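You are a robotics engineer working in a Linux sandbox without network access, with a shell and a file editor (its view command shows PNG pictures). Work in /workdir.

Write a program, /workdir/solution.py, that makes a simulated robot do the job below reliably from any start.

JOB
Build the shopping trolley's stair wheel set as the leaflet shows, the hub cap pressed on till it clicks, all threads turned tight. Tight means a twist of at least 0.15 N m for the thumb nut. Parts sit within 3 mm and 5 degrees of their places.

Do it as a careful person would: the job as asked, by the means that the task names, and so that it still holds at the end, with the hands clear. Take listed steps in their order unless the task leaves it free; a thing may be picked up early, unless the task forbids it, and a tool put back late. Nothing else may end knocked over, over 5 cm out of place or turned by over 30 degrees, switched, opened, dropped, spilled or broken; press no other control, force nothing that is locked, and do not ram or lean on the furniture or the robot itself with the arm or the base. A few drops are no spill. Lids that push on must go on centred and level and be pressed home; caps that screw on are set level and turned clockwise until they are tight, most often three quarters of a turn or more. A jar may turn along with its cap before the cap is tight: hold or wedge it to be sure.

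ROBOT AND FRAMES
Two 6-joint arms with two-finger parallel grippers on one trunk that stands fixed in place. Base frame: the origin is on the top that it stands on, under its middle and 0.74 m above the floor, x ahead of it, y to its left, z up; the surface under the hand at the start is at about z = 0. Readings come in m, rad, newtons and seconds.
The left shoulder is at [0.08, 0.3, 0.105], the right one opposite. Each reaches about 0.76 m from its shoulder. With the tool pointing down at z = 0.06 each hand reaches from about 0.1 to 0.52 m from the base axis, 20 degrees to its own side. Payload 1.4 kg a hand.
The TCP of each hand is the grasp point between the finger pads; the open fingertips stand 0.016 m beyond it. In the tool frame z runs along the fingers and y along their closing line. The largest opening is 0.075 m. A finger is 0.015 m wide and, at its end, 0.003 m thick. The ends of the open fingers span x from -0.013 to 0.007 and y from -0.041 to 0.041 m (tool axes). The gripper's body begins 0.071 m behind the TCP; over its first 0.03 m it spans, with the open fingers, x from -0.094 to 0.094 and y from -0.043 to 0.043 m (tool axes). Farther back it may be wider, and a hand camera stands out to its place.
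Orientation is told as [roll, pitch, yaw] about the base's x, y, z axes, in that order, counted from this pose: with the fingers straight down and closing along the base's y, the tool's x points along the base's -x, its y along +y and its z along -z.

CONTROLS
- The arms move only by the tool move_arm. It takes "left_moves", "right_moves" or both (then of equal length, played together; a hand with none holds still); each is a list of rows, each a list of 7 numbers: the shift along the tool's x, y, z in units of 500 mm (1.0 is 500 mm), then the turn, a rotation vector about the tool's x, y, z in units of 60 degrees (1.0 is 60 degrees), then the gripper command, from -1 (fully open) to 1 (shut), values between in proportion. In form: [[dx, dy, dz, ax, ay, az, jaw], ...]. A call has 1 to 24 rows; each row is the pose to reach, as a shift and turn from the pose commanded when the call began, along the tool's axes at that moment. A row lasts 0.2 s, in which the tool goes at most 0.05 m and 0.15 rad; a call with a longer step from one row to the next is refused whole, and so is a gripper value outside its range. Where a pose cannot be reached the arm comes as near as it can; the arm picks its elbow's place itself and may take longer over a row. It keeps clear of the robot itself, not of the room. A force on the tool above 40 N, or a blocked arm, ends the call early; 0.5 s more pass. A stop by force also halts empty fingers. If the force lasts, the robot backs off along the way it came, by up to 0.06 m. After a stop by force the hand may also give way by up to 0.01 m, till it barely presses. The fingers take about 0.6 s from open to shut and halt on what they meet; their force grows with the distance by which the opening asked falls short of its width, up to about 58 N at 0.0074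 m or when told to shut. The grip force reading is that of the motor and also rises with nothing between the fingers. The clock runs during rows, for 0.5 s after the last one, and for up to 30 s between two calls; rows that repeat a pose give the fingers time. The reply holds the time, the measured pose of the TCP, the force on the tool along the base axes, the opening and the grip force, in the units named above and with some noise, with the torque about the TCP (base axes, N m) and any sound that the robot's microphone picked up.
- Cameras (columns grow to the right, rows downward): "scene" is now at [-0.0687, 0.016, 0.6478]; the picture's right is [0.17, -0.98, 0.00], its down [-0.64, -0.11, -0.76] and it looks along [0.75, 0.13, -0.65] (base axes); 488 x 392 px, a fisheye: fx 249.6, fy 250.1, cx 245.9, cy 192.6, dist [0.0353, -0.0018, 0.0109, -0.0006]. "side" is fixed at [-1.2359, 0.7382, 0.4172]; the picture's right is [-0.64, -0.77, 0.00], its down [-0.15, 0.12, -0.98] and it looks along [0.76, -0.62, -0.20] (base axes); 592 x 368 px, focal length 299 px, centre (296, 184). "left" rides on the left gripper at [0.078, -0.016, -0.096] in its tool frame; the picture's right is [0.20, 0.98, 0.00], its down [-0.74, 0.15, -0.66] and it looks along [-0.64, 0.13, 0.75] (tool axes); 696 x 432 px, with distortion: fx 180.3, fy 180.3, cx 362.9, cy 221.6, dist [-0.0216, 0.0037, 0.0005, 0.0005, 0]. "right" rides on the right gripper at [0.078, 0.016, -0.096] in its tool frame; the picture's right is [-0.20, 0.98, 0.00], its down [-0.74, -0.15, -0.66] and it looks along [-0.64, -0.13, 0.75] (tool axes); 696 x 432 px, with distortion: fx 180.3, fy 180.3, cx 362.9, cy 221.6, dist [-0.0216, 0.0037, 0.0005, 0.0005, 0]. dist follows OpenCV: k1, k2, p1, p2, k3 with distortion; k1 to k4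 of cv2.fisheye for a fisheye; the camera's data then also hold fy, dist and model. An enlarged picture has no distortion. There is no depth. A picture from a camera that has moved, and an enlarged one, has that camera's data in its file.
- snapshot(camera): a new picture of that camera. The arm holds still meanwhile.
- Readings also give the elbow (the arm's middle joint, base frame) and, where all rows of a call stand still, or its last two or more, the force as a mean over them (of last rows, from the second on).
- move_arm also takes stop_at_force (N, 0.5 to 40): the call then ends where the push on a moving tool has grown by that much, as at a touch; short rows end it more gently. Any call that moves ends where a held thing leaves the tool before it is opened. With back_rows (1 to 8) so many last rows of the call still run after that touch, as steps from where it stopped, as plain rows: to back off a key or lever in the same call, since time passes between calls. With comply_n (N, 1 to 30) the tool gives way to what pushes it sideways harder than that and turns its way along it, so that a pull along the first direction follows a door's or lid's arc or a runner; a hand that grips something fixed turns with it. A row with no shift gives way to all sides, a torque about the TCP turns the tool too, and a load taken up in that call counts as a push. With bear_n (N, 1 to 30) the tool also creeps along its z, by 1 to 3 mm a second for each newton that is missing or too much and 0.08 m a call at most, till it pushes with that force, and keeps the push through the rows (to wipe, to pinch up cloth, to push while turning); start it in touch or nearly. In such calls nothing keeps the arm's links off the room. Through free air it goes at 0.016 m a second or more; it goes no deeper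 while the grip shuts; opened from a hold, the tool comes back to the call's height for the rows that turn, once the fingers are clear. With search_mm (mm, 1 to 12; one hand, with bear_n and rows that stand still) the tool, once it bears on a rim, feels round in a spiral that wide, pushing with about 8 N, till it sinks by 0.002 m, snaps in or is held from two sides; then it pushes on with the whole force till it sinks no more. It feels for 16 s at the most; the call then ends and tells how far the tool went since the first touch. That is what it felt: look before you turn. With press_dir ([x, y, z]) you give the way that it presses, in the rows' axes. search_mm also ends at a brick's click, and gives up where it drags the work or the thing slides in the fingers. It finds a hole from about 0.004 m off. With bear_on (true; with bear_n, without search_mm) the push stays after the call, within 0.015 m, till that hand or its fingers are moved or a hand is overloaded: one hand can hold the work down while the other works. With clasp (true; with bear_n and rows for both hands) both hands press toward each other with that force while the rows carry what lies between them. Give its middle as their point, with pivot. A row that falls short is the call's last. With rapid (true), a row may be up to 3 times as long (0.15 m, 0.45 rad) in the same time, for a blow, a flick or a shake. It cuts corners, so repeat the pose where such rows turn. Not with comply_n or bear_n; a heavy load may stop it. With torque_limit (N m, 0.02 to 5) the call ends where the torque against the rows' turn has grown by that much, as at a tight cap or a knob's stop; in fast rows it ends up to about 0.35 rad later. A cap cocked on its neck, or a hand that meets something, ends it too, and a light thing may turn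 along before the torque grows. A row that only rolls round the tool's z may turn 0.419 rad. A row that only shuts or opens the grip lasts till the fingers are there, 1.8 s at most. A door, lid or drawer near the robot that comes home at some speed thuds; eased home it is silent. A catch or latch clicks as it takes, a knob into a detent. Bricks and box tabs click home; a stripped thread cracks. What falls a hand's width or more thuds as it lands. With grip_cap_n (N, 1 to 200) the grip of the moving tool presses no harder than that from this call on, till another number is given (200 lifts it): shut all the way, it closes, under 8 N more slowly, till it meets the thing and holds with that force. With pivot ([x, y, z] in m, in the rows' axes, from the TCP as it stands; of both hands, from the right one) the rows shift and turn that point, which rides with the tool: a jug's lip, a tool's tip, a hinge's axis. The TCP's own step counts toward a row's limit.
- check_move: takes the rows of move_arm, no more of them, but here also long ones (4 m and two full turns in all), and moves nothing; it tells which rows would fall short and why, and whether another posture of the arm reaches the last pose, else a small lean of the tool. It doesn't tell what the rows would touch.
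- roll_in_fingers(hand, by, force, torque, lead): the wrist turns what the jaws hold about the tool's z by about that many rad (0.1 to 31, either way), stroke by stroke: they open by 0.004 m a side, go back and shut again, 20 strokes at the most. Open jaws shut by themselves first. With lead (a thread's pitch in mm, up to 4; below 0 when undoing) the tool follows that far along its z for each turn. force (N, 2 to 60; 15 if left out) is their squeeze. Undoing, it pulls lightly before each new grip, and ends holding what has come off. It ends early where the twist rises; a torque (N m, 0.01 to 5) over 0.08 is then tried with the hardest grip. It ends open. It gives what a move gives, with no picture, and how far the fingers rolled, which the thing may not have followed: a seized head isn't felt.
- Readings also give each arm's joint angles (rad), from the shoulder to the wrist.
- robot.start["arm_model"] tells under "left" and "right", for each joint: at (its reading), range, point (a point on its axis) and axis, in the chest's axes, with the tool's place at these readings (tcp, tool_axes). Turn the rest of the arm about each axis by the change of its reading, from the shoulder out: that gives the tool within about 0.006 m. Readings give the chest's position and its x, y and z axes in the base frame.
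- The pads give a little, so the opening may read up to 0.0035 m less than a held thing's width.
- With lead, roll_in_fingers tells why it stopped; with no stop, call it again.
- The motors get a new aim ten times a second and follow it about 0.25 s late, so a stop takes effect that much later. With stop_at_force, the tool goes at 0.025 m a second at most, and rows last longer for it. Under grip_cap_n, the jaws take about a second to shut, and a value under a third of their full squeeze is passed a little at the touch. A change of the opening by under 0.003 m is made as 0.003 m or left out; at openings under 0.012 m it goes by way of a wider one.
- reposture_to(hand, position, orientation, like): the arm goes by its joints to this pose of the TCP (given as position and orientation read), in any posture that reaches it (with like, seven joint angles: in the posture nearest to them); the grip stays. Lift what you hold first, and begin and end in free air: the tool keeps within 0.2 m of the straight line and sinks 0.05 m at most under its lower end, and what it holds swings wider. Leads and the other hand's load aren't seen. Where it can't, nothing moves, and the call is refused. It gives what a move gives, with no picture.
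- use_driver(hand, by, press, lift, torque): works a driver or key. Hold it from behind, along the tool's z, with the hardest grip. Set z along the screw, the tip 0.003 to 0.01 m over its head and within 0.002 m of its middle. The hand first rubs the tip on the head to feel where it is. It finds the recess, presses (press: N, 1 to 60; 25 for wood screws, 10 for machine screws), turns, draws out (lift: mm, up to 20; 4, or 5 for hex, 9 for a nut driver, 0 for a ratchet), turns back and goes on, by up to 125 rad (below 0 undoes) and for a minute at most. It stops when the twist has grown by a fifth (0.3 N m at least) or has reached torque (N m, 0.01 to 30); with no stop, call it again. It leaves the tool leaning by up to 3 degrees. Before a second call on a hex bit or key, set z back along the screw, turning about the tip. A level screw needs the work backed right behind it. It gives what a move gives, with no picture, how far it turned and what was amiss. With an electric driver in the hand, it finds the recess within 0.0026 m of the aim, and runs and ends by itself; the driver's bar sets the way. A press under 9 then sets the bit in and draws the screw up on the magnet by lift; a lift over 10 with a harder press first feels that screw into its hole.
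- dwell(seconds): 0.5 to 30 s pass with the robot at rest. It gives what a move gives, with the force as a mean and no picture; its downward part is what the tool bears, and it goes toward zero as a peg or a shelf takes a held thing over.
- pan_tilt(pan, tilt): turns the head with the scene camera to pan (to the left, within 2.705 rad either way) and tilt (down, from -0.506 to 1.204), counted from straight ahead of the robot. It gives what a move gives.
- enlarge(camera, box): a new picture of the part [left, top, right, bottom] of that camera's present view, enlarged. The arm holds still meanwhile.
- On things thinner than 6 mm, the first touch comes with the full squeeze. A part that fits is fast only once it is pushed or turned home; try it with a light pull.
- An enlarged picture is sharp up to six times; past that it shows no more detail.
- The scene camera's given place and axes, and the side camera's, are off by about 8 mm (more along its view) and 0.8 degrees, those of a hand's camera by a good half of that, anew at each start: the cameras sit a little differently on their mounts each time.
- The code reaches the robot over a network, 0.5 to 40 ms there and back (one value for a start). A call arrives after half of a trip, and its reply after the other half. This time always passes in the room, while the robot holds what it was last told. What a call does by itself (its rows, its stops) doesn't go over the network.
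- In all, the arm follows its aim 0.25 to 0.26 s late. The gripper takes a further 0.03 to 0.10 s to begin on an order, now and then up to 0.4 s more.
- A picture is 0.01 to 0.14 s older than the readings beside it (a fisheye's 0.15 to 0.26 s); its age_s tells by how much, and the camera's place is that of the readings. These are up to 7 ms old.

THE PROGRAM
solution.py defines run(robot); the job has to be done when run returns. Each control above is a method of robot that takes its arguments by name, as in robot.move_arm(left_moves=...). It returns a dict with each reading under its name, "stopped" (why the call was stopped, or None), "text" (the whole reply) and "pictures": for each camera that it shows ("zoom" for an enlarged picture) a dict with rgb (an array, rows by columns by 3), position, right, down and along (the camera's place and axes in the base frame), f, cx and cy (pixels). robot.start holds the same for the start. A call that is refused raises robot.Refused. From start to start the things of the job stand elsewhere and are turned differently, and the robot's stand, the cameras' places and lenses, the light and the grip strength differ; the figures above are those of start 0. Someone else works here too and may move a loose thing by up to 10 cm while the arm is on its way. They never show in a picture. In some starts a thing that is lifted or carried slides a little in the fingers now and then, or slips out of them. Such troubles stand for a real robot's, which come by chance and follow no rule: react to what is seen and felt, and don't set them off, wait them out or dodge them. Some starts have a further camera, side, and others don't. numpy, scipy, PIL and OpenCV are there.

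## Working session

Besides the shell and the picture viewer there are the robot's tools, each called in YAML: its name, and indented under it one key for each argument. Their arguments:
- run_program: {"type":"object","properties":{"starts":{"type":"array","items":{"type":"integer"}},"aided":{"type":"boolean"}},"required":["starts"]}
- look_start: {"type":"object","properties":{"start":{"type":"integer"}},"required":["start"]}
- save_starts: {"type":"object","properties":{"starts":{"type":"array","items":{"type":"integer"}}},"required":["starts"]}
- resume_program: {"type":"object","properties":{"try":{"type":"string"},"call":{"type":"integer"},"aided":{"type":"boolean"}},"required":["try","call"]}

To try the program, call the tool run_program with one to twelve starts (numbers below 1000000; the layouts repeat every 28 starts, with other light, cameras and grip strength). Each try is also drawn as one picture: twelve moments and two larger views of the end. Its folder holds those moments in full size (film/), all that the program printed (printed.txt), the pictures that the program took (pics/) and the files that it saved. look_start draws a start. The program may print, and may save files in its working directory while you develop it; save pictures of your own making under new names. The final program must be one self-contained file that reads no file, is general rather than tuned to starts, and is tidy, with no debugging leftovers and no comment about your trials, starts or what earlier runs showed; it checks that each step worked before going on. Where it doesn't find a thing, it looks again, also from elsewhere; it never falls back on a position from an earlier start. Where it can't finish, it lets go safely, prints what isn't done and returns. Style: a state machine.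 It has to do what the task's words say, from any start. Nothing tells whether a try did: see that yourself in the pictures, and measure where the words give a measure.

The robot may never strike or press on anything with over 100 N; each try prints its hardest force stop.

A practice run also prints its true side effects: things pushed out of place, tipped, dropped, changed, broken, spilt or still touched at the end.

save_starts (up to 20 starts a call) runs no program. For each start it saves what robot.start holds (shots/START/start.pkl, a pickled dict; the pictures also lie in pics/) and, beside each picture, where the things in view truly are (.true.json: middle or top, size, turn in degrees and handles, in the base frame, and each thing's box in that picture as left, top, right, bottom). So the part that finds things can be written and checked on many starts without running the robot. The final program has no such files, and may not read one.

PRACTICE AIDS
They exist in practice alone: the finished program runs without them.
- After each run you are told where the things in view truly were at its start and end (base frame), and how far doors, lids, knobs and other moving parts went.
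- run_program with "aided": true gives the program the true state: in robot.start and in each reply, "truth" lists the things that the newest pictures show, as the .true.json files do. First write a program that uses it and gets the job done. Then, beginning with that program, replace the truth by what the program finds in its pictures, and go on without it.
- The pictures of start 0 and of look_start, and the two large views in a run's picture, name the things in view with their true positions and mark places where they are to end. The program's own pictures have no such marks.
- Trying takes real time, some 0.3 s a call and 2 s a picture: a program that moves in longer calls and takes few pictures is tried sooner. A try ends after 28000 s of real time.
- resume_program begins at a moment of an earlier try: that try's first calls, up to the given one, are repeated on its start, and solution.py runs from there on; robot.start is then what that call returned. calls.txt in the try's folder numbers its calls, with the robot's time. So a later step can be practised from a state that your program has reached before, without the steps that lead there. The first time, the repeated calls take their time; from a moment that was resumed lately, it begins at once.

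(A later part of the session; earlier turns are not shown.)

View /workdir/runs/044_start1026/film.png

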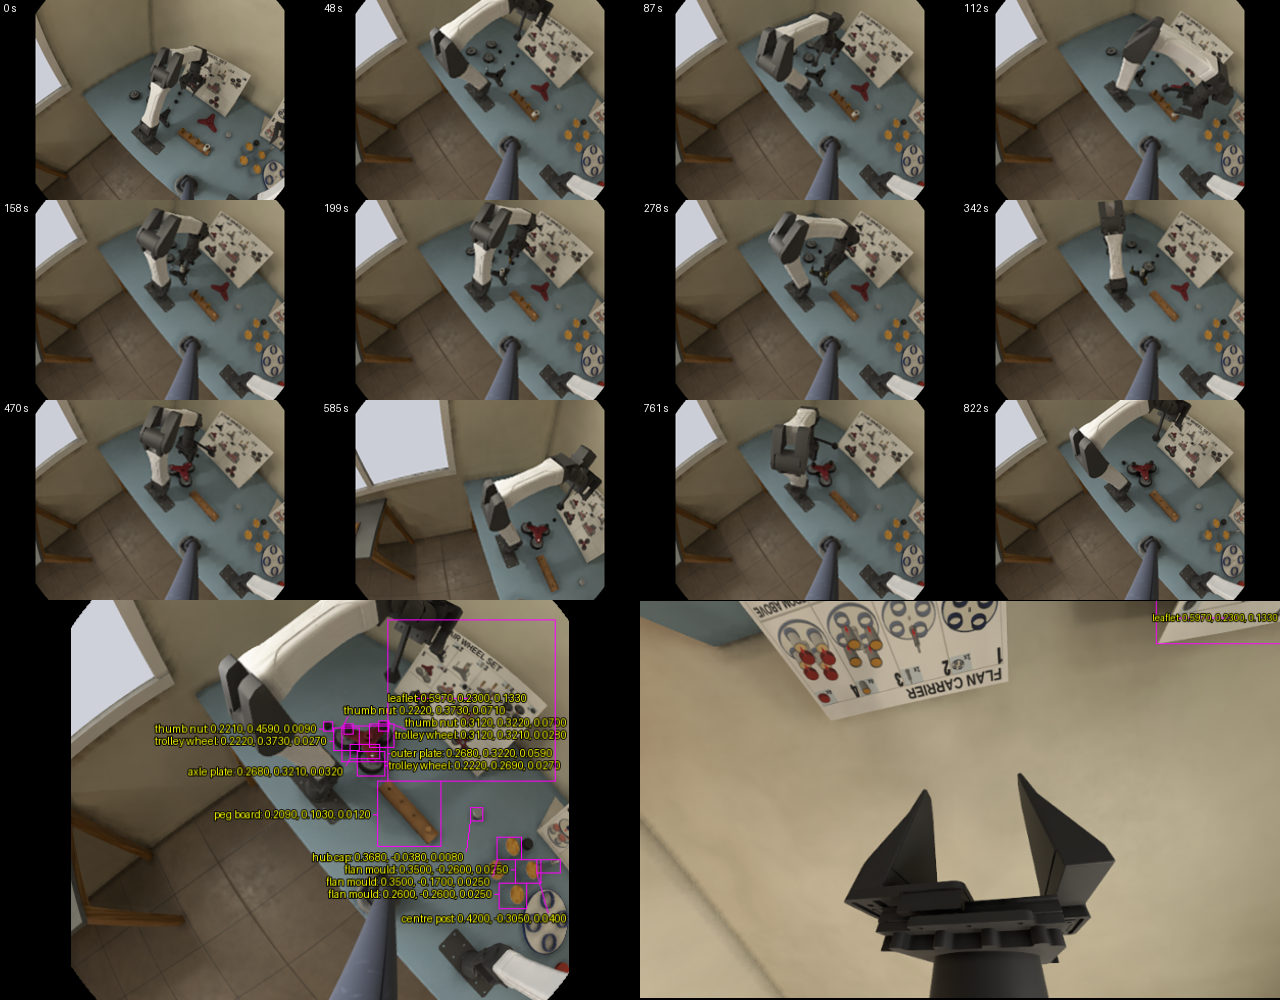

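```bash
cd /workdir; cmp solution.py tools/solution_044.py && echo same; wc -l src/*; cat runs/044_start1026/printed.txt | tail -30; sed -n 570,640p runs/044_start1026/calls.txt | cut -c1-160
```

```text
same
   98 src/10_head.py
  195 src/20_shapes.py
  110 src/25_things.py
  188 src/30_vision.py
   97 src/35_search.py
  371 src/40_arm.py
  343 src/60_bench.py
  617 src/70_job.py
 2019 total
In 'reach_nut': a nut has come off.
In 'align': the axle plate is not to be seen.
In 'align': the axle plate is not to be seen.
In 'align': the axle plate is not to be seen.
In 'align': stopped in row 2 (left hand): the force on the tool passed its limit at 45 N (the readings are from after the stop); the commanded pose is now the measured one.
In 'bring': stopped in row 3 (left hand): the force on the tool passed its limit at 40 N (the readings are from after the stop); the commanded pose is now the measured one.
In 'align': the axle plate is not to be seen.
Not done: one thumb nut is not put on.
Not done: one thumb nut is not put on.
Not done: one hub cap is not put on.
Not done: one thumb nut is not tight.
570 549.8 s move_arm
571 555.1 s move_arm
572 555.9 s move_arm
573 556.8 s move_arm
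574 557.7 s move_arm
575 557.7 s enlarge
576 557.9 s enlarge
577 558.9 s move_arm
578 560.4 s move_arm
579 560.4 s enlarge
580 560.7 s check_move
581 560.7 s check_move
582 560.7 s check_move
583 560.7 s check_move
584 560.8 s check_move
585 560.8 s check_move
586 560.8 s check_move
587 560.8 s check_move
588 560.8 s check_move
589 560.9 s check_move
590 560.9 s check_move
591 566.2 s move_arm
592 569.3 s move_arm
593 569.3 s enlarge
594 570.5 s move_arm
595 571.4 s move_arm
596 572.3 s move_arm
597 573.6 s move_arm
598 574.6 s move_arm
599 578.9 s move_arm
600 578.9 s enlarge
601 579.0 s enlarge
602 583.4 s move_arm
603 584.6 s pan_tilt
604 584.7 s enlarge
605 586.1 s pan_tilt
606 586.1 s enlarge
607 587.5 s pan_tilt
608 587.5 s enlarge
609 589.0 s pan_tilt
610 589.0 s enlarge
611 590.5 s pan_tilt
612 590.5 s enlarge
613 591.7 s pan_tilt
614 591.7 s enlarge
615 593.4 s pan_tilt
616 593.4 s enlarge
617 595.0 s pan_tilt
618 595.0 s enlarge
619 597.5 s check_move
620 601.0 s move_arm
621 601.0 s enlarge
622 601.1 s check_move
623 602.8 s move_arm
624 602.8 s enlarge
625 602.9 s check_move
626 604.7 s move_arm
627 604.7 s enlarge
628 604.8 s check_move
629 608.3 s move_arm
630 608.3 s enlarge
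631 612.0 s move_arm
632 613.2 s pan_tilt
633 613.2 s enlarge
634 614.7 s pan_tilt
635 614.7 s enlarge
636 616.1 s pan_tilt
637 616.1 s enlarge
638 617.6 s pan_tilt
639 617.6 s enlarge
640 619.0 s pan_tilt
```

```bash
cd /workdir; cat src/70_job*
```

```text
# ---------------------------------------------------------------------------------------------
# The job, as a state machine: each state gives the next one
# ---------------------------------------------------------------------------------------------

PITCH = 1.25        # of the pins' thread
THREAD_START = 63.3     # the height of a nut's foot as it stands on its pin
CAUGHT = 62.4       # a nut with its foot below this height has caught the thread
NEARLY_DOWN = 57.0  # below this height a full stroke might overtighten it
TIGHT = 0.28        # N m on top of the running twist; 0.15 is asked
THREAD_STIFFNESS = 0.35     # N m per rad, once the nut is down
OUTLOOKS = 9        # how many ways there are to look for a missing part
PATIENCE = 6        # how many troubles in a row are borne
# Where a part is tried, one place after the other: along the camera's view, and across it.
TRIALS = [(0, 0), (0, 0), (-1.3, 0), (1.3, 0), (0, 1.2), (0, -1.2), (-2.6, 0), (2.6, 0)]


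class Job(Bench):
    def __init__(self, robot):
        super().__init__(robot)
        self.todo = [(kind, seat) for kind in LEAFLET[1:] for seat in kind.seats]
        self.leads = []             # where parts seem to be
        self.outlook = 2            # the way to look next for a missing part
        self.arranged = False
        self.engaged = False        # whether the held part is already on its pin
        self.troubles = self.tries = self.regrips = self.righted = 0

    def run(self, state):
        for _ in range(2000):
            try:
                state = state()
            except Trouble as trouble:
                print(f"In '{state.__name__}': {trouble}.")
                self.troubles += 1
                state = self.after_trouble(state)
            if state is None:
                break
        for kind, _ in self.todo:
            print(f"Not done: one {kind.name} is not put on.")
        for _ in self.slack_nuts():
            print("Not done: one thumb nut is not tight.")

    def after_trouble(self, state):
        if state == self.finish:
            return None
        if state == self.give_up:
            return self.finish
        return self.recover if self.troubles <= PATIENCE else self.give_up

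    def slack_nuts(self):
        return [part for part in (self.axle.carried if self.axle else [])
                if part.kind is THUMB_NUT and not part.tight]

    # -- getting to know the table

    def survey(self):
        """Finds the plates with the head camera. The arm nearer to the axle plate is to work."""
        arms = self.arm, self.helper
        for arm in arms:
            arm.park()
        if self.troubles:
            arms[self.troubles % 2].park(0.9)
        self.leads = self.scan(LEAFLET)
        plates = [next((lead for lead in self.leads if lead.kind is kind), None) for kind in PLATES]
        log("leads", [(lead.kind.name[:5], truth_of(self, lead)) for lead in self.leads])
        if None in plates:
            raise Trouble("the plates are not to be seen")
        self.axle, self.loose = plates[0], plates[1:]
        self.arm, self.helper = sorted(arms, key=lambda arm: norm(arm.base - plates[0].pose[:2, 3]))
        self.lift_helper()
        return self.calibrate

    def calibrate(self):
        """Views the two plates from several sides, to learn the errors of the arm's readings."""
        arm, axle, outer = self.arm, self.axle, self.loose[0]
        guesses = {axle: axle.pose, outer: outer.pose}
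        arm.error, arm.sightings = Arm.ERROR_MEAN, []
        for thing, turn, lean, height, ahead in [
                (outer, 0, 10, 128, 0), (outer, 0.8, 10, 128, 0), (outer, -0.8, 10, 128, 0),
                (outer, 0, 30, 110, 50), (outer, 0, 0, 80, -30), (axle, 0, 0, 120, 20),
                (axle, 1.0, 0, 110, 20), (axle, -1.0, 0, 110, 20), (axle, 0, 25, 128, 50)]:
            pose = (frame((*thing.pose[:2, 3], height), (0, 0, arm.bearing(thing.pose) + turn))
                    @ tool_pose((ahead, 0, 0), 0, lean * DEG))
            pose = pose if arm.reaches(pose) else arm.aloft(pose)
            if arm.accepts([pose]):
                arm.travel(pose)
                arm.mounted = arm.mounted or arm.calibrate_mount()
                seen = sum(one.thing is thing for one in arm.sightings)
                self.add_sighting(arm, thing, (55, 25, 15)[min(seen, 2)], 100)
        seen = [one.thing for one in arm.sightings]
        if not arm.mounted or len(seen) < 4 or len(set(seen)) < 2 or arm.misfit > 6:
            raise Trouble("the hand's camera did not see the plates well enough")
        self.head_error = frame(np.mean([thing.pose[:3, 3] - guess[:3, 3]
                                         for thing, guess in guesses.items()], axis=0))
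        self.leads = [Thing(lead.kind, self.head_error @ lead.pose) for lead in self.leads
                      if lead.kind.round]
        arm.calibrated = True
        log("plates", truth_of(self, axle), truth_of(self, outer), "head", self.head_error[:3, 3])
        return self.choose

    def search(self):
        """Looks for missing parts: where one was lost, then with the head camera, then with the
        hand's camera all round the arm."""
        arm, outlook = self.arm, self.outlook
        self.outlook += 1
        arm.asked_opening = Arm.OPEN
        if outlook in (1, 2):
            arm.park(0.9 * (outlook - 1))
            leads = self.scan(self.missing())
        else:
            if outlook:
                bearing, out = np.linspace(-1.3, 1.2, OUTLOOKS - 3)[outlook - 3], 260
            else:
                bearing, out = arm.bearing(self.mishap), norm(self.mishap[:2, 3] - arm.base)
            sector = frame((*arm.base, 0), (0, 0, bearing)) @ frame((out, 0, 0))
            arm.travel(arm.lookout(carry(sector, (30, 0, 0))))
            leads = detect([arm.look(carry(sector, [(near, -70, 0), (near + 130, 70, 0)]), 30)
                            for near in (-120, -10)], self.missing())
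        if self.mishap is not None:
            leads = [lead for lead in leads if apart(lead.pose, self.mishap) < 300]
            leads.sort(key=lambda lead: apart(lead.pose, self.mishap) * lead.kind.lies)
        self.leads = leads
        log("leads", [(lead.kind.name[:5], truth_of(self, lead)) for lead in self.leads])
        return self.choose

    def verify(self):
        """Follows up the best lead with the hand's camera."""
        arm, lead, known = self.arm, self.leads.pop(0), self.loose + [self.axle]
        if lead.kind not in self.missing() or any(overlap(lead, thing) for thing in known):
            return self.choose
        self.leads = [other for other in self.leads if other.kind is not lead.kind
                      or apart(other.pose, lead.pose) > (10 if lead.kind.lies else 25)]
        lookout = arm.lookout(lead.pose[:3, 3])
        if arm.accepts([lookout]):
            arm.travel(lookout)
            if (self.sight(lead, 24) and self.sight(lead, 3)
                    and not any(overlap(lead, thing) for thing in known)):
                self.loose.append(lead)
        log("verified", lead in self.loose, lead.kind.name, truth_of(self, lead))
        return self.choose

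    # -- deciding

    def choose(self):
        self.part, self.held, self.tries, self.regrips = None, None, 0, 0
        self.aside = np.zeros(3)
        if self.arm.adrift:
            self.arm.park()
        if self.missing() and (self.leads or self.outlook < OUTLOOKS) and not self.pressed:
            return self.verify if self.leads else self.search
        self.leads = []
        slack = self.slack_nuts()
        ready = [nut for nut in slack if not nut.caught or self.pressed not in (None, nut)]
        if ready:
            self.part = ready[0]
            self.seat = min(THUMB_NUT.seats, key=lambda seat: apart(seat, self.part.pose))
            return self.reach_nut
        if self.pressed:
            return self.unhold
        if not self.todo:
            return self.finish
        kind, self.seat = self.todo[0]
        if not self.arranged or (kind is HUB_CAP and slack):
            return self.arrange
        parts = [thing for thing in self.loose if thing.kind.standing is kind]
        if not parts:
            self.outlook = 1
            raise Trouble(f"no {kind.name} is to be found")
        self.part = min(parts, key=self.rank)
        return self.approach

    def rank(self, part):
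        """The nearest part is taken first. A fallen tube has most room if it is taken before the
        others where it lies at the set, and after them where it lies elsewhere."""
        order = part.kind.lies * np.sign(apart(part.pose, self.axle.pose) - 100)
        return not part.laid, order, norm(part.pose[:2, 3] - self.arm.base)

    # -- putting a part on

    def approach(self):
        arm, part = self.arm, self.part
        grips = list(islice(self.grips_with_room(), 1 if part.laid else 1 + self.troubles))
        if not grips:
            self.arranged = part.kind not in (THUMB_NUT, HUB_CAP)
            raise Trouble(f"there is no room to take the {part.kind.name}")
        self.grip = grips[-1]     # after each trouble another one
        self.width = grip_width(part.kind, self.grip[0])
        arm.asked_opening = self.width + 18
        for gap, slack in ((20, 15), (5, 4)):
            above = raised(grip_pose(part, *self.grip), part.kind.height - part.kind.tips + gap)
            (arm.travel if gap > 10 else arm.move)(above)
            arm.settle(above, gap / 5)
            if not self.sight_twice(part, slack):
                self.loose.remove(part)
                raise Trouble(f"the {part.kind.name} is no longer where it was")
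        log("part", truth_of(self, part), "grip", self.grip[0] - arm.bearing(part.pose), self.grip[1] / DEG)
        return self.grasp

    def grasp(self):
        arm, part = self.arm, self.part
        pose = grip_pose(part, *self.grip)
        arm.move(pose, 8.0)
        arm.settle(pose, 0.6, 2 if part.kind.lies else 6)   # so low, the hand may touch the table
        arm.jaws(0, grip_cap_n=30 if part.kind is THUMB_NUT else 50)
        if not arm.grips(self.width):
            raise Trouble(f"the fingers missed the {part.kind.name}")
        if part.on_peg:
            self.pegs.append(level(part.pose))
        self.taken = Stand(part.kind, part.pose, arm.tool)
        aside, self.held = self.way_out(), inv(arm.tool) @ part.pose
        self.held[1, 3] = 0     # the fingers centre what they take
        if aside.any():
            arm.move(frame((*aside, 2)) @ arm.tool, 6.0)
        arm.move(raised(arm.tool, 35), 6.0)
        self.sight_held()
        return self.bring

    def bring(self):
        kind = self.part.kind
        if kind.lies:
            return self.stand_up
        if kind is THUMB_NUT:
            self.stroke = self.plan_stroke()
        yaw = self.stroke[0] if kind is THUMB_NUT else self.plan_seating(self.held)
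        if yaw is None:
            raise Trouble(f"there is no room to put the {kind.name} on")
        self.yaw = yaw
        self.arm.travel(self.on_axis(max(kind.entry, PIN.height) + 12))
        self.sight_held()
        self.sight_axle(8)
        return self.align

    def stand_up(self):
        """Sets a fallen tube down in the open: upright if the grip is steep enough for that, else
        lying so that it can be taken with such a grip."""
        part = self.part
        self.righted += 1
        if self.righted > 8:
            print(f"The {part.kind.name} does not stand up.")
            return self.give_up
        if self.grip is STEEP_GRIP:
            self.set_down(part.kind.standing, self.held @ part.kind.body[0][1])
        else:
            self.set_down(part.kind, self.held)
        part.laid = part.kind.lies
        return self.choose

    def set_down(self, kind, held):
        """Puts the part in the fingers in the open, as one of this kind that is held so; failing
        that, back where it was taken."""
        arm, part = self.arm, self.part
        kind, place, pose = self.plan_clearing(kind, held) or self.taken
        arm.travel(raised(pose, 15))
        arm.settle(raised(pose, 5), 1.0)
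        free = max(arm.push, 0)
        for height in (2, 0) if kind.lies else (2, 0, -2, -4):
            if arm.push < free + 3:
                arm.nudge(raised(pose, height))
        log("set down", six(inv(place) @ arm.tool @ held), "push", arm.push)
        part.kind, part.pose = kind, place
        arm.jaws(self.width + 18)
        self.held = None
        arm.rise(45)

    def align(self):
        """Brings the part's foot right over its seat, by the hand's camera."""
        arm, hover = self.arm, self.part.kind.entry + 3
        self.aside = carry(frame(spin=(0, 0, self.yaw)), (*TRIALS[self.tries], 0))

        def stands_right(within):
            off, height = self.foot()
            return off < within and height < hover + 1.5 and tilt_of(arm.tool @ self.held) < 2 * DEG

        for attempt in range(25):
            if stands_right(0.7 + 0.03 * attempt):
                self.sight_held()
                if stands_right(0.9 + 0.03 * attempt):
                    return self.enter
            off, height = self.foot()
            arm.nudge(self.on_axis(max(hover, height - (15 if off < 3 else 0))), 0.8)
            self.sight_axle(2)
        raise Trouble("the part does not come over its seat")

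    def sink(self, step):
        """Lowers the aim by a step, keeping the part on its axis."""
        self.arm.nudge(self.on_axis(self.foot()[1]), 0.6, step)

    def enter(self):
        """Lowers the part until it is on its pin or stands on it."""
        arm, kind = self.arm, self.part.kind
        free, self.rig.clicked = max(arm.push, 0), False
        for _ in range(10):
            if self.foot()[1] < kind.entry - 3 or arm.push > free + 6:
                break
            self.sink(2.5)
        if kind is THUMB_NUT:
            return self.catch_thread if abs(self.foot()[1] - kind.entry) < 3 else self.back_off
        return self.push_home if self.foot()[1] < kind.entry - 3 else self.back_off

    def back_off(self):
        """Lifts a part that has missed its pin, to try it again."""
        arm, kind = self.arm, self.part.kind
        self.engaged, self.tries = False, self.tries + 1
        arm.relieve()
        arm.nudge(self.on_axis(max(self.foot()[1], kind.entry) + 4))
        self.sight_held()
        self.sight_axle(2)
        if self.tries >= len(TRIALS):
            raise Trouble(f"the {kind.name} does not go on")
        return self.bring if kind is THUMB_NUT else self.align

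    def push_home(self):
        """Pushes the part down: lightly once it is about home, firmly where it sticks, and the cap
        until it clicks. It ends where the part gives way in the fingers."""
        arm, snaps, self.engaged = self.arm, self.part.kind is HUB_CAP, True
        for _ in range(30):
            off, height = self.foot()
            left = height - self.seat[2, 3]
            enough = 35 if snaps else 30 if left > 1.5 or self.regrips else 10
            if (snaps and self.rig.clicked) or arm.push > enough or left < -3.5 or off > 5:
                break
            if snaps and left < 2.5 and arm.push > 3:
                arm.press(4)
            else:
                self.sink(8 if left > 8 and arm.push < 12 else 4)
        arm.relieve()
        return self.release

    def catch_thread(self):
        """Turns the nut once while pressing lightly, and checks that it has stayed on its pin."""
        self.engaged = True
        self.turn_to(self.stroke[1], self.foot()[1] - 4, 0.146)
        self.arm.relieve()
        self.sight_axle(6)
        self.sight_held()
        self.aside = np.zeros(3)
        off, height = self.foot()
        if off > 2.5 or abs(height - THREAD_START) > 2.5:
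            return self.back_off
        self.part.turned = self.stroke[0] - self.stroke[1]
        return self.release

    def release(self):
        arm, part = self.arm, self.part
        part.pose = raised(self.seat, max(0.0, self.foot()[1] - self.seat[2, 3]))
        arm.jaws(part.kind.width + 12)
        self.held, self.engaged = None, False
        self.loose.remove(part)
        self.axle.carried.append(part)
        arm.rise(30)
        return self.inspect

    def inspect(self):
        """Checks that the part sits where it belongs."""
        part = self.part
        if not self.sight_seated(part):
            self.axle.carried.remove(part)
            raise Trouble(f"the {part.kind.name} did not stay on")
        high = part.pose[2, 3] - self.seat[2, 3] + tilt_of(part.pose) * part.kind.radius
        if part.kind is not THUMB_NUT and (high > 2.3 or (part.kind is HUB_CAP
                                                          and not self.rig.clicked)):
            return self.regrip
        if part.kind is OUTER_PLATE:
            part.pose = self.seat
        self.todo.pop(0)
        self.troubles = 0
        return self.choose

    def regrip(self):
        """Takes a part that sits too high again, from straight above, to push it home."""
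        arm, part = self.arm, self.part
        self.regrips += 1
        if self.regrips > 4:
            print(f"The {part.kind.name} does not go home.")
            return self.give_up
        standing = Thing(part.kind, self.axle.pose @ part.pose)
        pose = grip_pose(standing, heading(-arm.tool[:, 0]))
        arm.move(raised(pose, 30), 8.0)
        arm.move(pose, 8.0)
        arm.settle(pose, 0.6)
        arm.jaws(0, grip_cap_n=58)
        self.axle.carried.remove(part)
        self.loose.append(part)
        self.held, self.aside = inv(arm.tool) @ standing.pose, np.zeros(3)
        return self.push_home

    # -- turning the nuts

    def turn_to(self, yaw, height, pace=0.29):
        """Turns the hand about the seat's axis."""
        arm = self.arm
        yaws = np.linspace(self.yaw, yaw, 1 + int(np.ceil(abs(yaw - self.yaw) / pace)))
        reads = [arm.read_for(self.seat_pose(self.held, one, height))[0] for one in yaws]
        self.yaw = yaw
        arm.play(arm.paced([arm.aim, reads[0]], 6.0) + reads[1:] + 2 * reads[-1:], rapid=True)
        self.check_helper(20)

    def check_helper(self, within):
        if self.pressed and norm(self.helper.tool[:3, 3] - self.post[:3, 3]) > within:
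            raise Trouble("the helper's fingers are not on their nut")

    def take_nut(self, force):
        """Goes back round the nut with open fingers and grips it. Gives the nut's height."""
        height = np.clip(self.part.pose[2, 3], self.seat[2, 3], THREAD_START)
        self.turn_to(self.stroke[0], height)
        self.arm.settle(self.on_axis(height), 1.0, 2)
        self.arm.jaws(0, grip_cap_n=force)
        if not self.arm.grips(THUMB_NUT.width):
            raise Trouble("the nut is not in the fingers")
        return height

    def leave_nut(self):
        self.arm.jaws(THUMB_NUT.width + 14)
        if not self.sight_seated(self.part):
            self.arm.rise(30)
            self.check_nut()

    def check_nut(self):
        if not self.sight_seated(self.part):
            self.axle.carried.remove(self.part)
            self.todo.insert(0, (THUMB_NUT, self.seat))
            raise Trouble("a nut has come off")

    def reach_nut(self):
        arm, height = self.arm, self.part.pose[2, 3]
        self.held = inv(grip_pose(Thing(THUMB_NUT, HOME), 0))
        self.stroke, self.running = self.plan_stroke(), []
        self.yaw, arm.asked_opening = self.stroke[0], THUMB_NUT.width + 14
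        over = self.on_axis(height + 25)
        (arm.move if apart(arm.tool, over) < 15 else arm.travel)(over)
        self.check_nut()
        arm.settle(self.on_axis(height + 15), 1.0)
        return self.wind

    def wind(self):
        """One stroke down the thread, while the nut is well above the plate. A set that is not
        held gets only as many strokes as make the nut catch."""
        nut, angle = self.part, self.stroke[0] - self.stroke[1]
        nut.caught = nut.caught or (nut.turned > 2.5 * np.pi and nut.pose[2, 3] < CAUGHT)
        if nut.caught and not self.pressed:
            self.arm.rise(30)
            return self.choose
        reckoned = THREAD_START - PITCH * nut.turned / (2 * np.pi)
        reckoned = np.clip(reckoned, nut.pose[2, 3] - 1.5, nut.pose[2, 3] + 1.5)
        if nut.caught and reckoned < NEARLY_DOWN:
            return self.tighten
        if len(self.running) * angle > (50 if nut.caught else 20):
            raise Trouble("the nut does not run down its thread")
        height = self.take_nut(30 if nut.caught else 15)
        self.turn_to(self.stroke[1], height - (1.5 if nut.caught else 5))
        nut.turned += angle
        self.running.append(self.arm.twist)
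        self.leave_nut()
        log("NUT %.1f %.1f" % (reckoned - PITCH * angle / 2 / np.pi, nut.pose[2, 3]))
        return self.tighten if nut.caught and self.running[-1] > 0.17 else self.wind

    def tighten(self):
        """Turns the nut on with a hard grip, in steps that get shorter as the twist grows."""
        arm, nut = self.arm, self.part
        running, grown = np.clip(np.median(self.running or [0.06]), 0.02, 0.1), 0.0
        for _ in range(8):
            height = self.take_nut(50)
            for _ in range(25):
                step = np.clip(0.6 * (TIGHT - grown) / THREAD_STIFFNESS, 0.12, 0.5)
                if nut.tight or self.yaw - step < self.stroke[1] - 0.05:
                    break
                self.turn_to(self.yaw - step, height - 1)
                if arm.twist - running > TIGHT:
                    self.rig.call("dwell", seconds=0.5)
                    nut.tight = arm.twist - running > TIGHT - 0.03
                grown = max(grown, arm.twist - running)
                log("TWIST %.2f %.2f" % (self.yaw - self.stroke[0], arm.twist - running))
            if nut.tight:
                print(f"A thumb nut is tight: it holds {arm.twist - running:.2f} N m.")
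            self.leave_nut()
            if nut.tight:
                self.troubles = 0
                arm.rise(30)
                return self.choose
        raise Trouble("the nut does not get tight")

    # -- placing and holding the set

    def arrange(self):
        """Slides the axle plate, by its middle, to where both hands can work on it."""
        arm, axle, slack = self.arm, self.axle, self.slack_nuts()
        nuts = [part for part in axle.carried
                if part.kind is THUMB_NUT and slack and self.todo[0][0] is HUB_CAP]
        arm.travel(arm.lookout(axle.pose[:3, 3]))
        self.sight_axle(8)
        goal, self.to_press = self.plan_place([nut for nut in nuts if nut.tight] or nuts)
        turn = heading((inv(axle.pose) @ goal)[:, 0])
        log("arrange", goal[:2, 3] - axle.pose[:2, 3], turn)
        self.arranged = self.troubles > 1   # a slide that fails is tried twice more
        if apart(goal, axle.pose) > 10 or abs(turn) > 0.12:
            self.slide(goal, turn)
        self.arranged = True
        return self.hold if nuts else self.choose

    def slide(self, goal, turn):
        arm, axle = self.arm, self.axle
        kind, height = (OUTER_PLATE, OUTER_PLATE.seats[0][2, 3]) if axle.carried else (axle.kind, 0)

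        def grip(pose, yaw):
            return grip_pose(Thing(kind, level(pose, height + 1)), yaw)

        for yaw in arm.bearing(axle.pose) - turn / 2 + np.array(TURNS):
            ends = [grip(axle.pose, yaw), grip(goal, yaw + turn)]
            if (all(arm.reaches(raised(end, 30)) for end in ends) and arm.accepts(ends)
                    and (axle.carried or self.has_room(ends[0], kind.width, 40))):
                break
        else:
            raise Trouble("there is no room to take the axle plate")
        arm.asked_opening = kind.width + 18
        arm.travel(raised(grip(axle.pose, yaw), 75 - height - kind.tips))
        self.sight_axle(4)
        arm.move(raised(grip(axle.pose, yaw), 14), 8.0)
        arm.settle(raised(grip(axle.pose, yaw), 14), 1.0)
        if not self.sight_twice(axle, 4):
            raise Trouble("the axle plate is no longer where it was")
        arm.move(grip(axle.pose, yaw), 8.0)
        arm.settle(grip(axle.pose, yaw), 0.8)
        arm.jaws(0, grip_cap_n=30)
        if not arm.grips(kind.width):
            raise Trouble("the fingers missed the axle plate's middle")
        held = inv(arm.tool) @ axle.pose
        try:
            arm.move(goal @ inv(held), 8.0)
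        finally:
            axle.pose = level(arm.tool @ held)
        arm.jaws(kind.width + 12)
        arm.rise(75 - height - kind.tips)
        self.sight_axle(10)
        log("arranged", truth_of(self, axle))

    def hold(self):
        """The helper finds the nut that points at it, and presses on it."""
        arm, helper, nut = self.arm, self.helper, self.to_press
        away = self.axle.pose[:2, 3] - helper.base
        arm.travel(arm.lookout(self.axle.pose[:2, 3] + 110 * away / norm(away)))
        pose, seen = self.pressing_pose(nut), 0
        standing, helper.sightings = Thing(AXLE_PLATE, self.axle.pose, self.axle.carried), []
        helper.travel(helper.lookout(self.axle.pose[:3, 3]))
        helper.mounted = helper.mounted or helper.calibrate_mount()
        if not helper.mounted:
            raise Trouble("the helper does not see its fingers")
        seen += self.add_sighting(helper, standing, 50, 0.01)
        helper.jaws(0, grip_cap_n=20)
        for back, height in ((80, 40), (0, 70), (0, 35), (0, 14)):
            (helper.travel if back else helper.move)(raised(pose @ frame((0, 0, -back)), height))
            seen += self.add_sighting(helper, standing, (50, 30, 15, 10, 10)[seen], 0.01)
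            if seen < 2 and not back:
                raise Trouble("the helper does not see the set")
        helper.settle(raised(pose, 6), 1.5)
        self.pressed, self.post = nut, pose
        helper.nudge(raised(pose, -3))
        for force in (3, 4):
            helper.press(force)
            log("HOLD", force, six(inv(pose) @ helper.tool), helper.tool[:3, 3] - pose[:3, 3])
            self.check_helper(12)
        return self.choose

    def unhold(self):
        self.lift_helper()
        return self.choose

    def lift_helper(self):
        helper = self.helper
        if self.pressed:
            helper.relieve()
            self.pressed = None
            helper.rise(40)
        helper.asked_opening = Arm.OPEN
        helper.park(height=430)

    # -- troubles, and the end

    def recover(self):
        """Gets the hands clear, and goes on from what is then the case."""
        arm, part, self.tries = self.arm, self.part, 0
        if not arm.calibrated:
            return self.survey
        arm.relieve()
        if self.in_hand and arm.grips(self.width):
            if self.engaged:
                return self.release
            arm.move(arm.aloft(arm.tool), 8.0)
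            return self.bring
        if self.in_hand:
            self.loose.remove(part)
        if part:
            self.outlook, self.mishap = 0, arm.tool
        arm.jaws(min(arm.opening + 14, Arm.OPEN))
        self.held, self.engaged = None, False
        arm.move(arm.aloft(arm.tool), 10.0)
        self.lift_helper()
        if part in self.axle.carried and self.todo[0][1] is self.seat:
            return self.inspect
        return self.choose

    def give_up(self):
        """Sets down what is in the hand."""
        self.arm.relieve()
        if self.in_hand and not self.engaged:
            self.set_down(self.part.kind, self.held)
        return self.finish

    def finish(self):
        """Lets go, and draws both hands clear."""
        self.arm.jaws(min(self.arm.opening + 14, Arm.OPEN))
        self.lift_helper()
        self.arm.park()


def run(robot):
    job = Job(robot)
    job.run(job.survey)
```

```bash
cd /workdir; cat src/60_bench.py; cat /tmp/ev.py
```

```text
# ---------------------------------------------------------------------------------------------
# What is known of the table, how it is measured, and where the hands can go
# ---------------------------------------------------------------------------------------------

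TURNS = (0, 0.3, -0.3, 0.6, -0.6, 0.9, -0.9, 1.2, -1.2, 1.5, -1.5)
LEANS = np.array([0, 6, 12, 18, 24, 30, 36]) * DEG
STEEP_GRIP = 0.0, -40 * DEG, 13.0   # from this grip a fallen tube can be turned upright
PIN_RANGE = 175.0, 390.0    # from the arm's base: here the hand can turn freely over a pin

Stand = namedtuple("Stand", "kind place tool")
Stand.__doc__ = """A part on the table, and the pose of the tool that has it there."""


def grip_pose(thing, yaw, lean=0.0, along=0.0):
    """The tool's pose for taking a thing. A fallen tube is taken this far along from its middle,
    with the yaw counted from its axis."""
    kind = thing.kind
    if kind.lies:
        pinch = carry(thing.pose, (along, 0, kind.width / 2))
        pose = tool_pose(pinch, heading(thing.pose[:, 0]) + yaw, lean) @ frame((-1.5, 0, -9))
        return clear_above(pose, max(0.0, pinch[2] - kind.width / 2))
    half = (kind.height - kind.tips) / 2
    pinch = carry(thing.pose, (0, 0, kind.tips + half * np.cos(lean) + 6.5 * np.sin(lean)))
    return tool_pose(pinch, yaw, lean) @ frame((-0.5, 0, half - Fingers.tip))


def grip_width(kind, yaw):
    """The width between the fingers. A fallen tube is taken across or by its ends."""
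    return kind.standing.height if kind.lies and abs(np.cos(yaw)) < 0.5 else kind.width


def clear_above(pose, ground):
    """The tool's pose, raised as far as needed to keep the hand off the ground."""
    return raised(pose, max(0.0, ground + 1.6 - carry(pose, Fingers(60).hull())[:, 2].min()))


class Bench:
    """One arm does the work; the other, the helper, holds the set while nuts are tightened."""

    def __init__(self, robot):
        self.rig = Rig(robot)
        self.arm, self.helper = self.rig.arms
        self.axle = None        # the axle plate, with all that is on it
        self.loose = []         # the other parts
        self.pegs = []          # the bare pegs of the board
        self.bare = False       # which cells of the table were seen to be bare
        self.head_error = HOME  # what puts the head camera's findings right
        self.mishap = None      # the hand's pose when something last went wrong with a part
        self.part = None        # the part that is being worked on
        self.seat = None        # its place, in the axle plate's frame
        self.held = None        # its pose in the tool's frame
        self.width = 0.0        # its width between the fingers
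        self.taken = None       # where it was taken
        self.yaw = 0.0          # the hand's yaw over the seat
        self.aside = np.zeros(3)    # how far beside the measured seat the part is to be tried
        self.pressed = None     # the nut on which the helper presses
        self.post = None        # the helper's pose for that

    @property
    def in_hand(self):
        return self.held is not None and self.part in self.loose

    def missing(self):
        """The kinds of which not all parts are known."""
        known = [thing.kind.standing for thing in self.loose + [self.axle] + self.axle.carried]
        kinds = LEAFLET if self.mishap is None else LEAFLET + [FALLEN_SPACER, FALLEN_BUSH]
        return [kind for kind in kinds if known.count(kind.standing) < len(kind.seats)]

    def obstacles(self, *but):
        """The shapes of all that stands on the table, but for some things."""
        things = [thing for thing in self.loose + [self.axle] if thing not in but]
        pegs = self.pegs + [level(thing.pose) for thing in things if thing.on_peg]
        return [piece for thing in things for piece in thing.placed] + [(PEG, peg) for peg in pegs]

    def ground(self, pose):
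        """The height of what is under a place: the peg board, a plate or the table."""
        pegs = self.pegs + [thing.pose for thing in self.loose if thing.on_peg]
        if any(apart((one + other) / 2, pose) < 24 for one, other in product(pegs, pegs)):
            return BOARD
        return Star.height * any(covers(thing.kind, (inv(thing.pose) @ level(pose))[:3, 3], 0)
                                 for thing in self.loose + [self.axle] if thing.kind in PLATES)

    # -- seeing

    def scan(self, kinds):
        """Where the head camera seems to see things of these kinds."""
        pictures = self.rig.scan()
        self.bare = self.bare | bare_cells(pictures)
        return [Thing(lead.kind, self.head_error @ lead.pose) for lead in detect(pictures, kinds)]

    def hiders(self, picture, thing):
        """All that may stand between the camera and a thing."""
        pieces = list(picture.fingers)
        if self.in_hand:
            self.part.pose = picture.tool @ self.held
        if self.pressed:
            pieces.append((Fingers(0), self.helper.tool))
        return pieces + [piece for other in self.loose + [self.axle]
                         if other is not thing and apart(other.pose, thing.pose) < 200
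                         for piece in other.placed]

    def sight(self, thing, slack):
        """Measures a thing that stands within slack mm of its known place. Gives the picture, or
        None if the thing is not there."""
        kind = thing.kind
        turn = 0 if kind.round else np.clip(slack / 2, 8 if kind.lies else 1.5, 20)
        picture = self.arm.look(extent(thing.placed), slack + 4)
        hiders = self.hiders(picture, thing)
        sag = max(0.0, norm(picture.tool[:2, 3] - self.arm.base) - 380) / 30
        spread = six_of(slack + sag, 0.4 + sag, 0.3 + sag / 5, turn + 0.01)
        stands = {kind.standing.stand, 0}
        if kind.lies:   # flat on whatever is under it, or aslant
            spread[[2, 4]] = 2.5, 5 * DEG
            stands.add(Star.height)
        body = thing.body if slack > 10 else thing.firm_body
        fits = [fit([picture], body, along_sight(thing.pose, picture.eye, stand)
                    if kind.standing.stand else level(thing.pose), spread,
                    six_of(slack, 0, 0, turn), hiders=hiders)
                for stand in stands]
        if kind.lies:
            fits = [one for one, stand in zip(fits, stands)
                    if self.ground(one.pose) == stand] or fits
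        found = max(fits, key=lambda one: one.match + 0.005 * one.pose[2, 3] * kind.round)
        if found.match < 0.55 or found.count < 15:
            return None
        thing.pose = found.pose
        return picture

    def sight_twice(self, thing, slack):
        """Like sight, with a second look once the arm has come to rest."""
        picture = self.sight(thing, slack)
        if not picture:
            self.rig.call("dwell", seconds=0.7)
        return picture or self.sight(thing, slack)

    def sight_axle(self, slack):
        """Measures the axle plate, and looks farther if it has been moved. Gives the picture."""
        start, picture = self.axle.pose, self.sight_twice(self.axle, slack)
        for turn, x, y in product((0, 0.7, -0.7), (0, -70, 70), (0, -70, 70)):
            if not picture:
                self.axle.pose = frame((x, y, 0)) @ start @ frame(spin=(0, 0, turn))
                picture = self.sight(self.axle, 40) and self.sight(self.axle, 4)
        if not picture:
            self.axle.pose = start
            raise Trouble("the axle plate is not to be seen")
        return picture

    def sight_seated(self, part):
        """Measures how a part sits on the axle plate. Tells whether it is there."""
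        axle, picture = self.axle, self.sight_axle(4)
        rest = Thing(axle.kind, axle.pose, [other for other in axle.carried if other is not part])
        play = 0.35 if part.kind is THUMB_NUT else 0.6
        guess = axle.pose @ raised(self.seat, part.pose[2, 3] - self.seat[2, 3])
        found = fit([picture], part.body, guess,
                    six_of(play, 2, play, 0.01 if part.kind.round else 0.5), six_of(play, 6, 0, 0),
                    hiders=self.hiders(picture, axle) + rest.placed)
        if found.match > 0.5:
            part.pose = inv(axle.pose) @ found.pose
        log("SITS", part.kind.name, six(inv(self.seat) @ part.pose), truth_of(self, part))
        return found.match > 0.5

    def sight_held(self):
        """Measures how the part lies in the fingers, where it may have slid and tilted."""
        arm, kind = self.arm, self.part.kind
        if not arm.grips(self.width):
            raise Trouble(f"the {kind.name} is not in the fingers")
        picture = arm.look(extent(placed(kind.body, arm.tool @ self.held)), 10)
        spread = np.r_[3, 0.5, 3, DEG * np.array([0.7, 5, 0.01 if kind.round else 2])]
        for reach in ([5, 0, 7, 0, 0, 0], [9, 2, 12, 0, 12 * DEG, 0]):
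            found = fit([picture], kind.body, picture.tool @ self.held, spread, reach,
                        picture.tool @ frame((0, 0, 10)), self.hiders(picture, self.part))
            if found.match > 0.6:
                break
        if found.match < 0.5:
            raise Trouble(f"the {kind.name} does not lie in the fingers as it should")
        held = inv(picture.tool) @ found.pose
        slid = norm(held[:3, 3] - self.held[:3, 3]) > 1
        log("SLID" if slid else "held", six(held), "moved", held[:3, 3] - self.held[:3, 3])
        self.held = held if slid else between(self.held, held, 0.6)

    def add_sighting(self, arm, thing, slack, leeway):
        """Improves an arm's calibration by one view of a thing. Tells whether it saw the thing."""
        picture = arm.look(extent(thing.placed), slack + 10)
        found = recognise(picture, thing, slack)
        if found:
            arm.sightings.append(Sighting(arm.joints, picture.read, thing,
                                          inv(picture.camera) @ found.pose, found.doubt))
            arm.calibrate_joints(leeway)
        return bool(found)

    def foot(self):
        """How far the held part's foot is off its seat's axis, and its height."""
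        lack = inv(self.on_axis(0) @ self.held) @ self.arm.tool @ self.held
        turn = 0 if self.part.kind.round else abs(heading(lack[:, 0])) * Star.arm
        log("foot", six(lack), "push %.1f" % self.arm.push)
        return norm(lack[:2, 3]) + 0.5 * turn, lack[2, 3]

    # -- planning

    def has_room(self, pose, width, rise, margin=3.0, depth=6.0):
        """Whether the hand, opened for this width, can sink to a pose from rise mm above it, and
        be aimed deeper by depth."""
        arm = self.arm
        hand = carry(pose, Fingers(width + 18).hull())
        if (hand[:, 2].min() < 1.5 or inside(self.obstacles(self.part), hand, margin).any()
                or not arm.reaches(pose) or not arm.reaches(raised(pose, rise))):
            return False
        inward = frame(np.r_[8 * (arm.base - pose[:2, 3]) / norm(arm.base - pose[:2, 3]), -depth])
        return arm.accepts([arm.aloft(pose), raised(pose, rise), pose, inward @ pose])

    def clear_of_helper(self, pose):
        other = KDTree(carry(self.helper.tool, Fingers(0).hull()))
        return other.query(carry(pose, Fingers(40).hull()))[0].min() > 10

    def way_out(self):
        """The shift that draws the part out from under the wheels of the set."""
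        outline, shift = extent(self.part.placed)[:, :2], np.zeros(2)
        hubs = [(self.axle.pose @ wheel.pose)[:2, 3] for wheel in self.axle.carried
                if wheel.kind is TROLLEY_WHEEL]
        for hub in 3 * hubs:
            away = self.part.pose[:2, 3] + shift - hub
            lack = WHEEL.radius + 5 - norm(outline + shift - hub, axis=1).min()
            shift += max(lack, 0) * away / norm(away)
        return shift

    def seat_pose(self, held, yaw, height):
        """The tool's pose that holds the part upright over its seat, its foot at this height."""
        kind = self.part.kind
        mouth = self.axle.pose @ raised(self.seat, kind.entry - self.seat[2, 3])
        upright = level(mouth, mouth[2, 3] + height - kind.entry)
        lack = yaw - heading(-(upright @ inv(held))[:, 0])
        if not kind.round:
            lack = THIRD * np.round(lack / THIRD)
        return frame(self.aside) @ upright @ frame(spin=(0, 0, lack)) @ inv(held)

    def on_axis(self, height):
        return self.seat_pose(self.held, self.yaw, height)

    def plan_seating(self, held):
        """The hand's yaw for putting on a part that it holds so; None if there is none."""
        kind, height = self.part.kind, self.seat[2, 3]
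        turns = TURNS if kind.round else (0, 1.0, -1.0)
        for (margin, depth), turn in product([(2, 35), (2, 6), (-1.5, 6)], turns):
            yaw = self.arm.bearing(self.axle.pose @ self.seat) + turn
            if self.has_room(self.seat_pose(held, yaw, height), kind.width,
                             kind.entry + 8 - height, margin, depth):
                return yaw
        return None

    def grips_with_room(self):
        """The ways to take the part, the best first: arguments for grip_pose."""
        part, bearing = self.part, self.arm.bearing(self.part.pose)
        if part.kind.lies:
            ahead = np.pi * (np.cos(heading(part.pose[:, 0]) - bearing) < 0)
            places = [*product((0, np.pi), (0, 12, -12)), (np.pi / 2, 0), (-np.pi / 2, 0)]
            ways = [(1.0, STEEP_GRIP)] * part.laid + [
                (margin, (ahead + turn, lean * DEG, along)) for margin, lean, (turn, along)
                in product((1, -2), (0, 15, -15, 28, -28, 40), places)]
        else:
            ways = [(3.0, (bearing + turn, lean)) for lean, turn in product(LEANS, TURNS)]
        for margin, grip in ways:
            pose = grip_pose(part, *grip)
            if self.has_room(pose, grip_width(part.kind, grip[0]), 35, margin) and (
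                    part.kind is not OUTER_PLATE
                    or self.plan_seating(inv(pose) @ part.pose) is not None):
                yield grip

    def plan_clearing(self, kind, held):
        """Plans to set down, well in the open, a part that is held so. A tube that is laid down
        needs a new place, with room for the steep grip. Gives None if there is no such place."""
        arm, hull, options = self.arm, Fingers(self.width + 18).hull()[::5], []
        clearance = CELL * distance_transform_edt(np.pad(self.bare, 1))
        yaw = heading(-inv(held)[:, 0])
        for turn in (-1.7, -1.4, 1.4, 1.7) if kind.lies else TURNS:
            new_yaw = wrapped(yaw + turn / 2, np.pi) - turn / 2 if kind.lies else 0
            grips = [clear_above(frame(spin=(0, 0, new_yaw - yaw)) @ inv(held), 0)]
            grips += [grip_pose(Thing(kind, HOME), *STEEP_GRIP)] * kind.lies
            points = np.concatenate([carry(one, hull) for one in grips] + [extent(kind.body)])
            for out, bearing in product(range(200, 450, 30), np.linspace(-1.5, 1.5, 25)):
                place = frame((*arm.base, 0), (0, 0, bearing)) @ frame((out, 0, 0), (0, 0, turn))
                low = carry(inv(self.head_error) @ place, points[points[:, 2] < 80])
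                cell = np.rint((low - TABLE[0, 0])[:, :2] / CELL).astype(int) + 1
                room = clearance[tuple(cell.clip(0, np.array(clearance.shape) - 1).T)].clip(0, 40)
                options.append((room.mean() + room.min() - max(out - 350, 0) / 5, place, grips))
        for _, place, grips in sorted(options, key=lambda option: -option[0]):
            if (not (kind.lies and apart(place, self.taken.place) < 30)
                    and all(self.has_room(place @ one, self.width, 45, 8.0) for one in grips[::-1])
                    and not inside(self.obstacles(self.part), place[None, :3, 3], kind.radius + 5)):
                log("clearing", six(place))
                return Stand(kind, place, place @ grips[0])
        return None

    def plan_stroke(self):
        """The yaws at which the longest clockwise stroke round the seat's pin starts and ends."""
        bearing, runs = self.arm.bearing(self.axle.pose @ self.seat), [[]]
        for yaw in bearing + np.linspace(1.55, -1.55, 11):
            pose = self.seat_pose(self.held, yaw, self.seat[2, 3] - 2)
            if (self.arm.reaches(raised(pose, 20)) and self.clear_of_helper(pose)
                    and self.arm.accepts([raised(pose, 20), pose])):
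                runs[-1].append(yaw)
            else:
                runs.append([])
        longest = max(runs, key=len)
        log("stroke range", np.array(longest) - bearing)
        if len(longest) < 3:
            raise Trouble("there is no room to turn the nut")
        return longest[0], longest[-1]

    def plan_place(self, nuts):
        """The pose nearest to its own at which the axle plate's pins are all in easy reach. If
        nuts are given, one of them is to point at the helper: that one is given with the pose."""
        hub = self.axle.pose[:2, 3]
        radius = Star.arm + (WHEEL.radius if self.axle.carried else Star.tip)
        shifts = np.arange(-80, 81, 8.0)
        x, y, turn = np.array(list(product(shifts, shifts, np.linspace(-2.4, 2.4, 49)))).T
        poses = frame(np.c_[x, y, 0 * x]) @ self.axle.pose @ frame(spin=np.outer(turn, (0, 0, 1)))
        hubs, pins = poses[:, :2, 3], (poses[:, None] @ np.array(AXLES))[..., :2, 3]
        reach = norm(pins - self.arm.base, axis=2)
        awkward = np.maximum(PIN_RANGE[0] - reach, 0) + np.maximum(reach - PIN_RANGE[1], 0)
        others = KDTree(extent(self.obstacles(self.axle))[:, :2])
        crowded = np.maximum(radius + 6 - others.query(hubs)[0],
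                             WHEEL.radius + 6 - others.query(pins)[0].min(1)).clip(0)
        cost = norm(hubs - hub, axis=1) + 12 * np.abs(turn) + 20 * crowded
        plans = [] if nuts else [(cost + 4 * awkward.max(1), None)]
        for nut in nuts:
            pin = int(np.argmin([apart(nut.pose, axle) for axle in AXLES]))
            askew = np.abs(wrapped(heading((pins[:, pin] - hubs).T)
                                   - heading((self.helper.base - hubs).T)))
            plans.append((cost + 4 * np.delete(awkward, pin, 1).max(1)
                          + 400 * np.maximum(askew - 0.08, 0), nut))
        cost, nut = min(plans, key=lambda plan: plan[0].min())
        return level(poses[cost.argmin()]), nut

    def pressing_pose(self, nut):
        """The pose in which the helper's shut fingers touch the top of a nut. They come in flat and
        on edge, to leave the other hand room."""
        top = self.axle.pose @ raised(nut.pose, NUT.height)
        leaning = tool_pose(top[:3, 3], self.helper.bearing(top), 52 * DEG)
        rolled = min((leaning @ frame(spin=(0, 0, roll)) for roll in (-np.pi / 2, np.pi / 2)),
                     key=lambda pose: pose[0, 0])
        return rolled @ frame((-1.5, 2.8 * np.sign(rolled[2, 1]), -Fingers.tip))


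import glob,re,sys,json,numpy as np
def pics(run):
    P=sorted(glob.glob(f'runs/{run}/pics/*_zoom.png'),key=lambda p:int(re.findall(r'(\d+)_zoom',p)[0]))
    L=[l.split() for l in open(f'runs/{run}/calls.txt')]
    E=[int(l[0]) for l in L if l[3]=='enlarge']
    return dict(zip(E,P)),L
if __name__=='__main__':
    for run in sys.argv[1:]:
        m,L=pics(run); E=sorted(m)
        # search = two enlarges in a row at cruise height after the survey
        for a,b in zip(E,E[1:]):
            if b==a+1 and a>100:
                j=json.load(open(m[a].replace('.png','.json')))
                k=json.load(open(m[b].replace('.png','.json')))
                if j['position'][2]>0.2 and j['f']<900 and k['f']<900 and abs(j['f']-k['f'])>1: print(run,a,L[a-1][1],np.round(j['position'],2),round(j['f']),round(k['f']))
```

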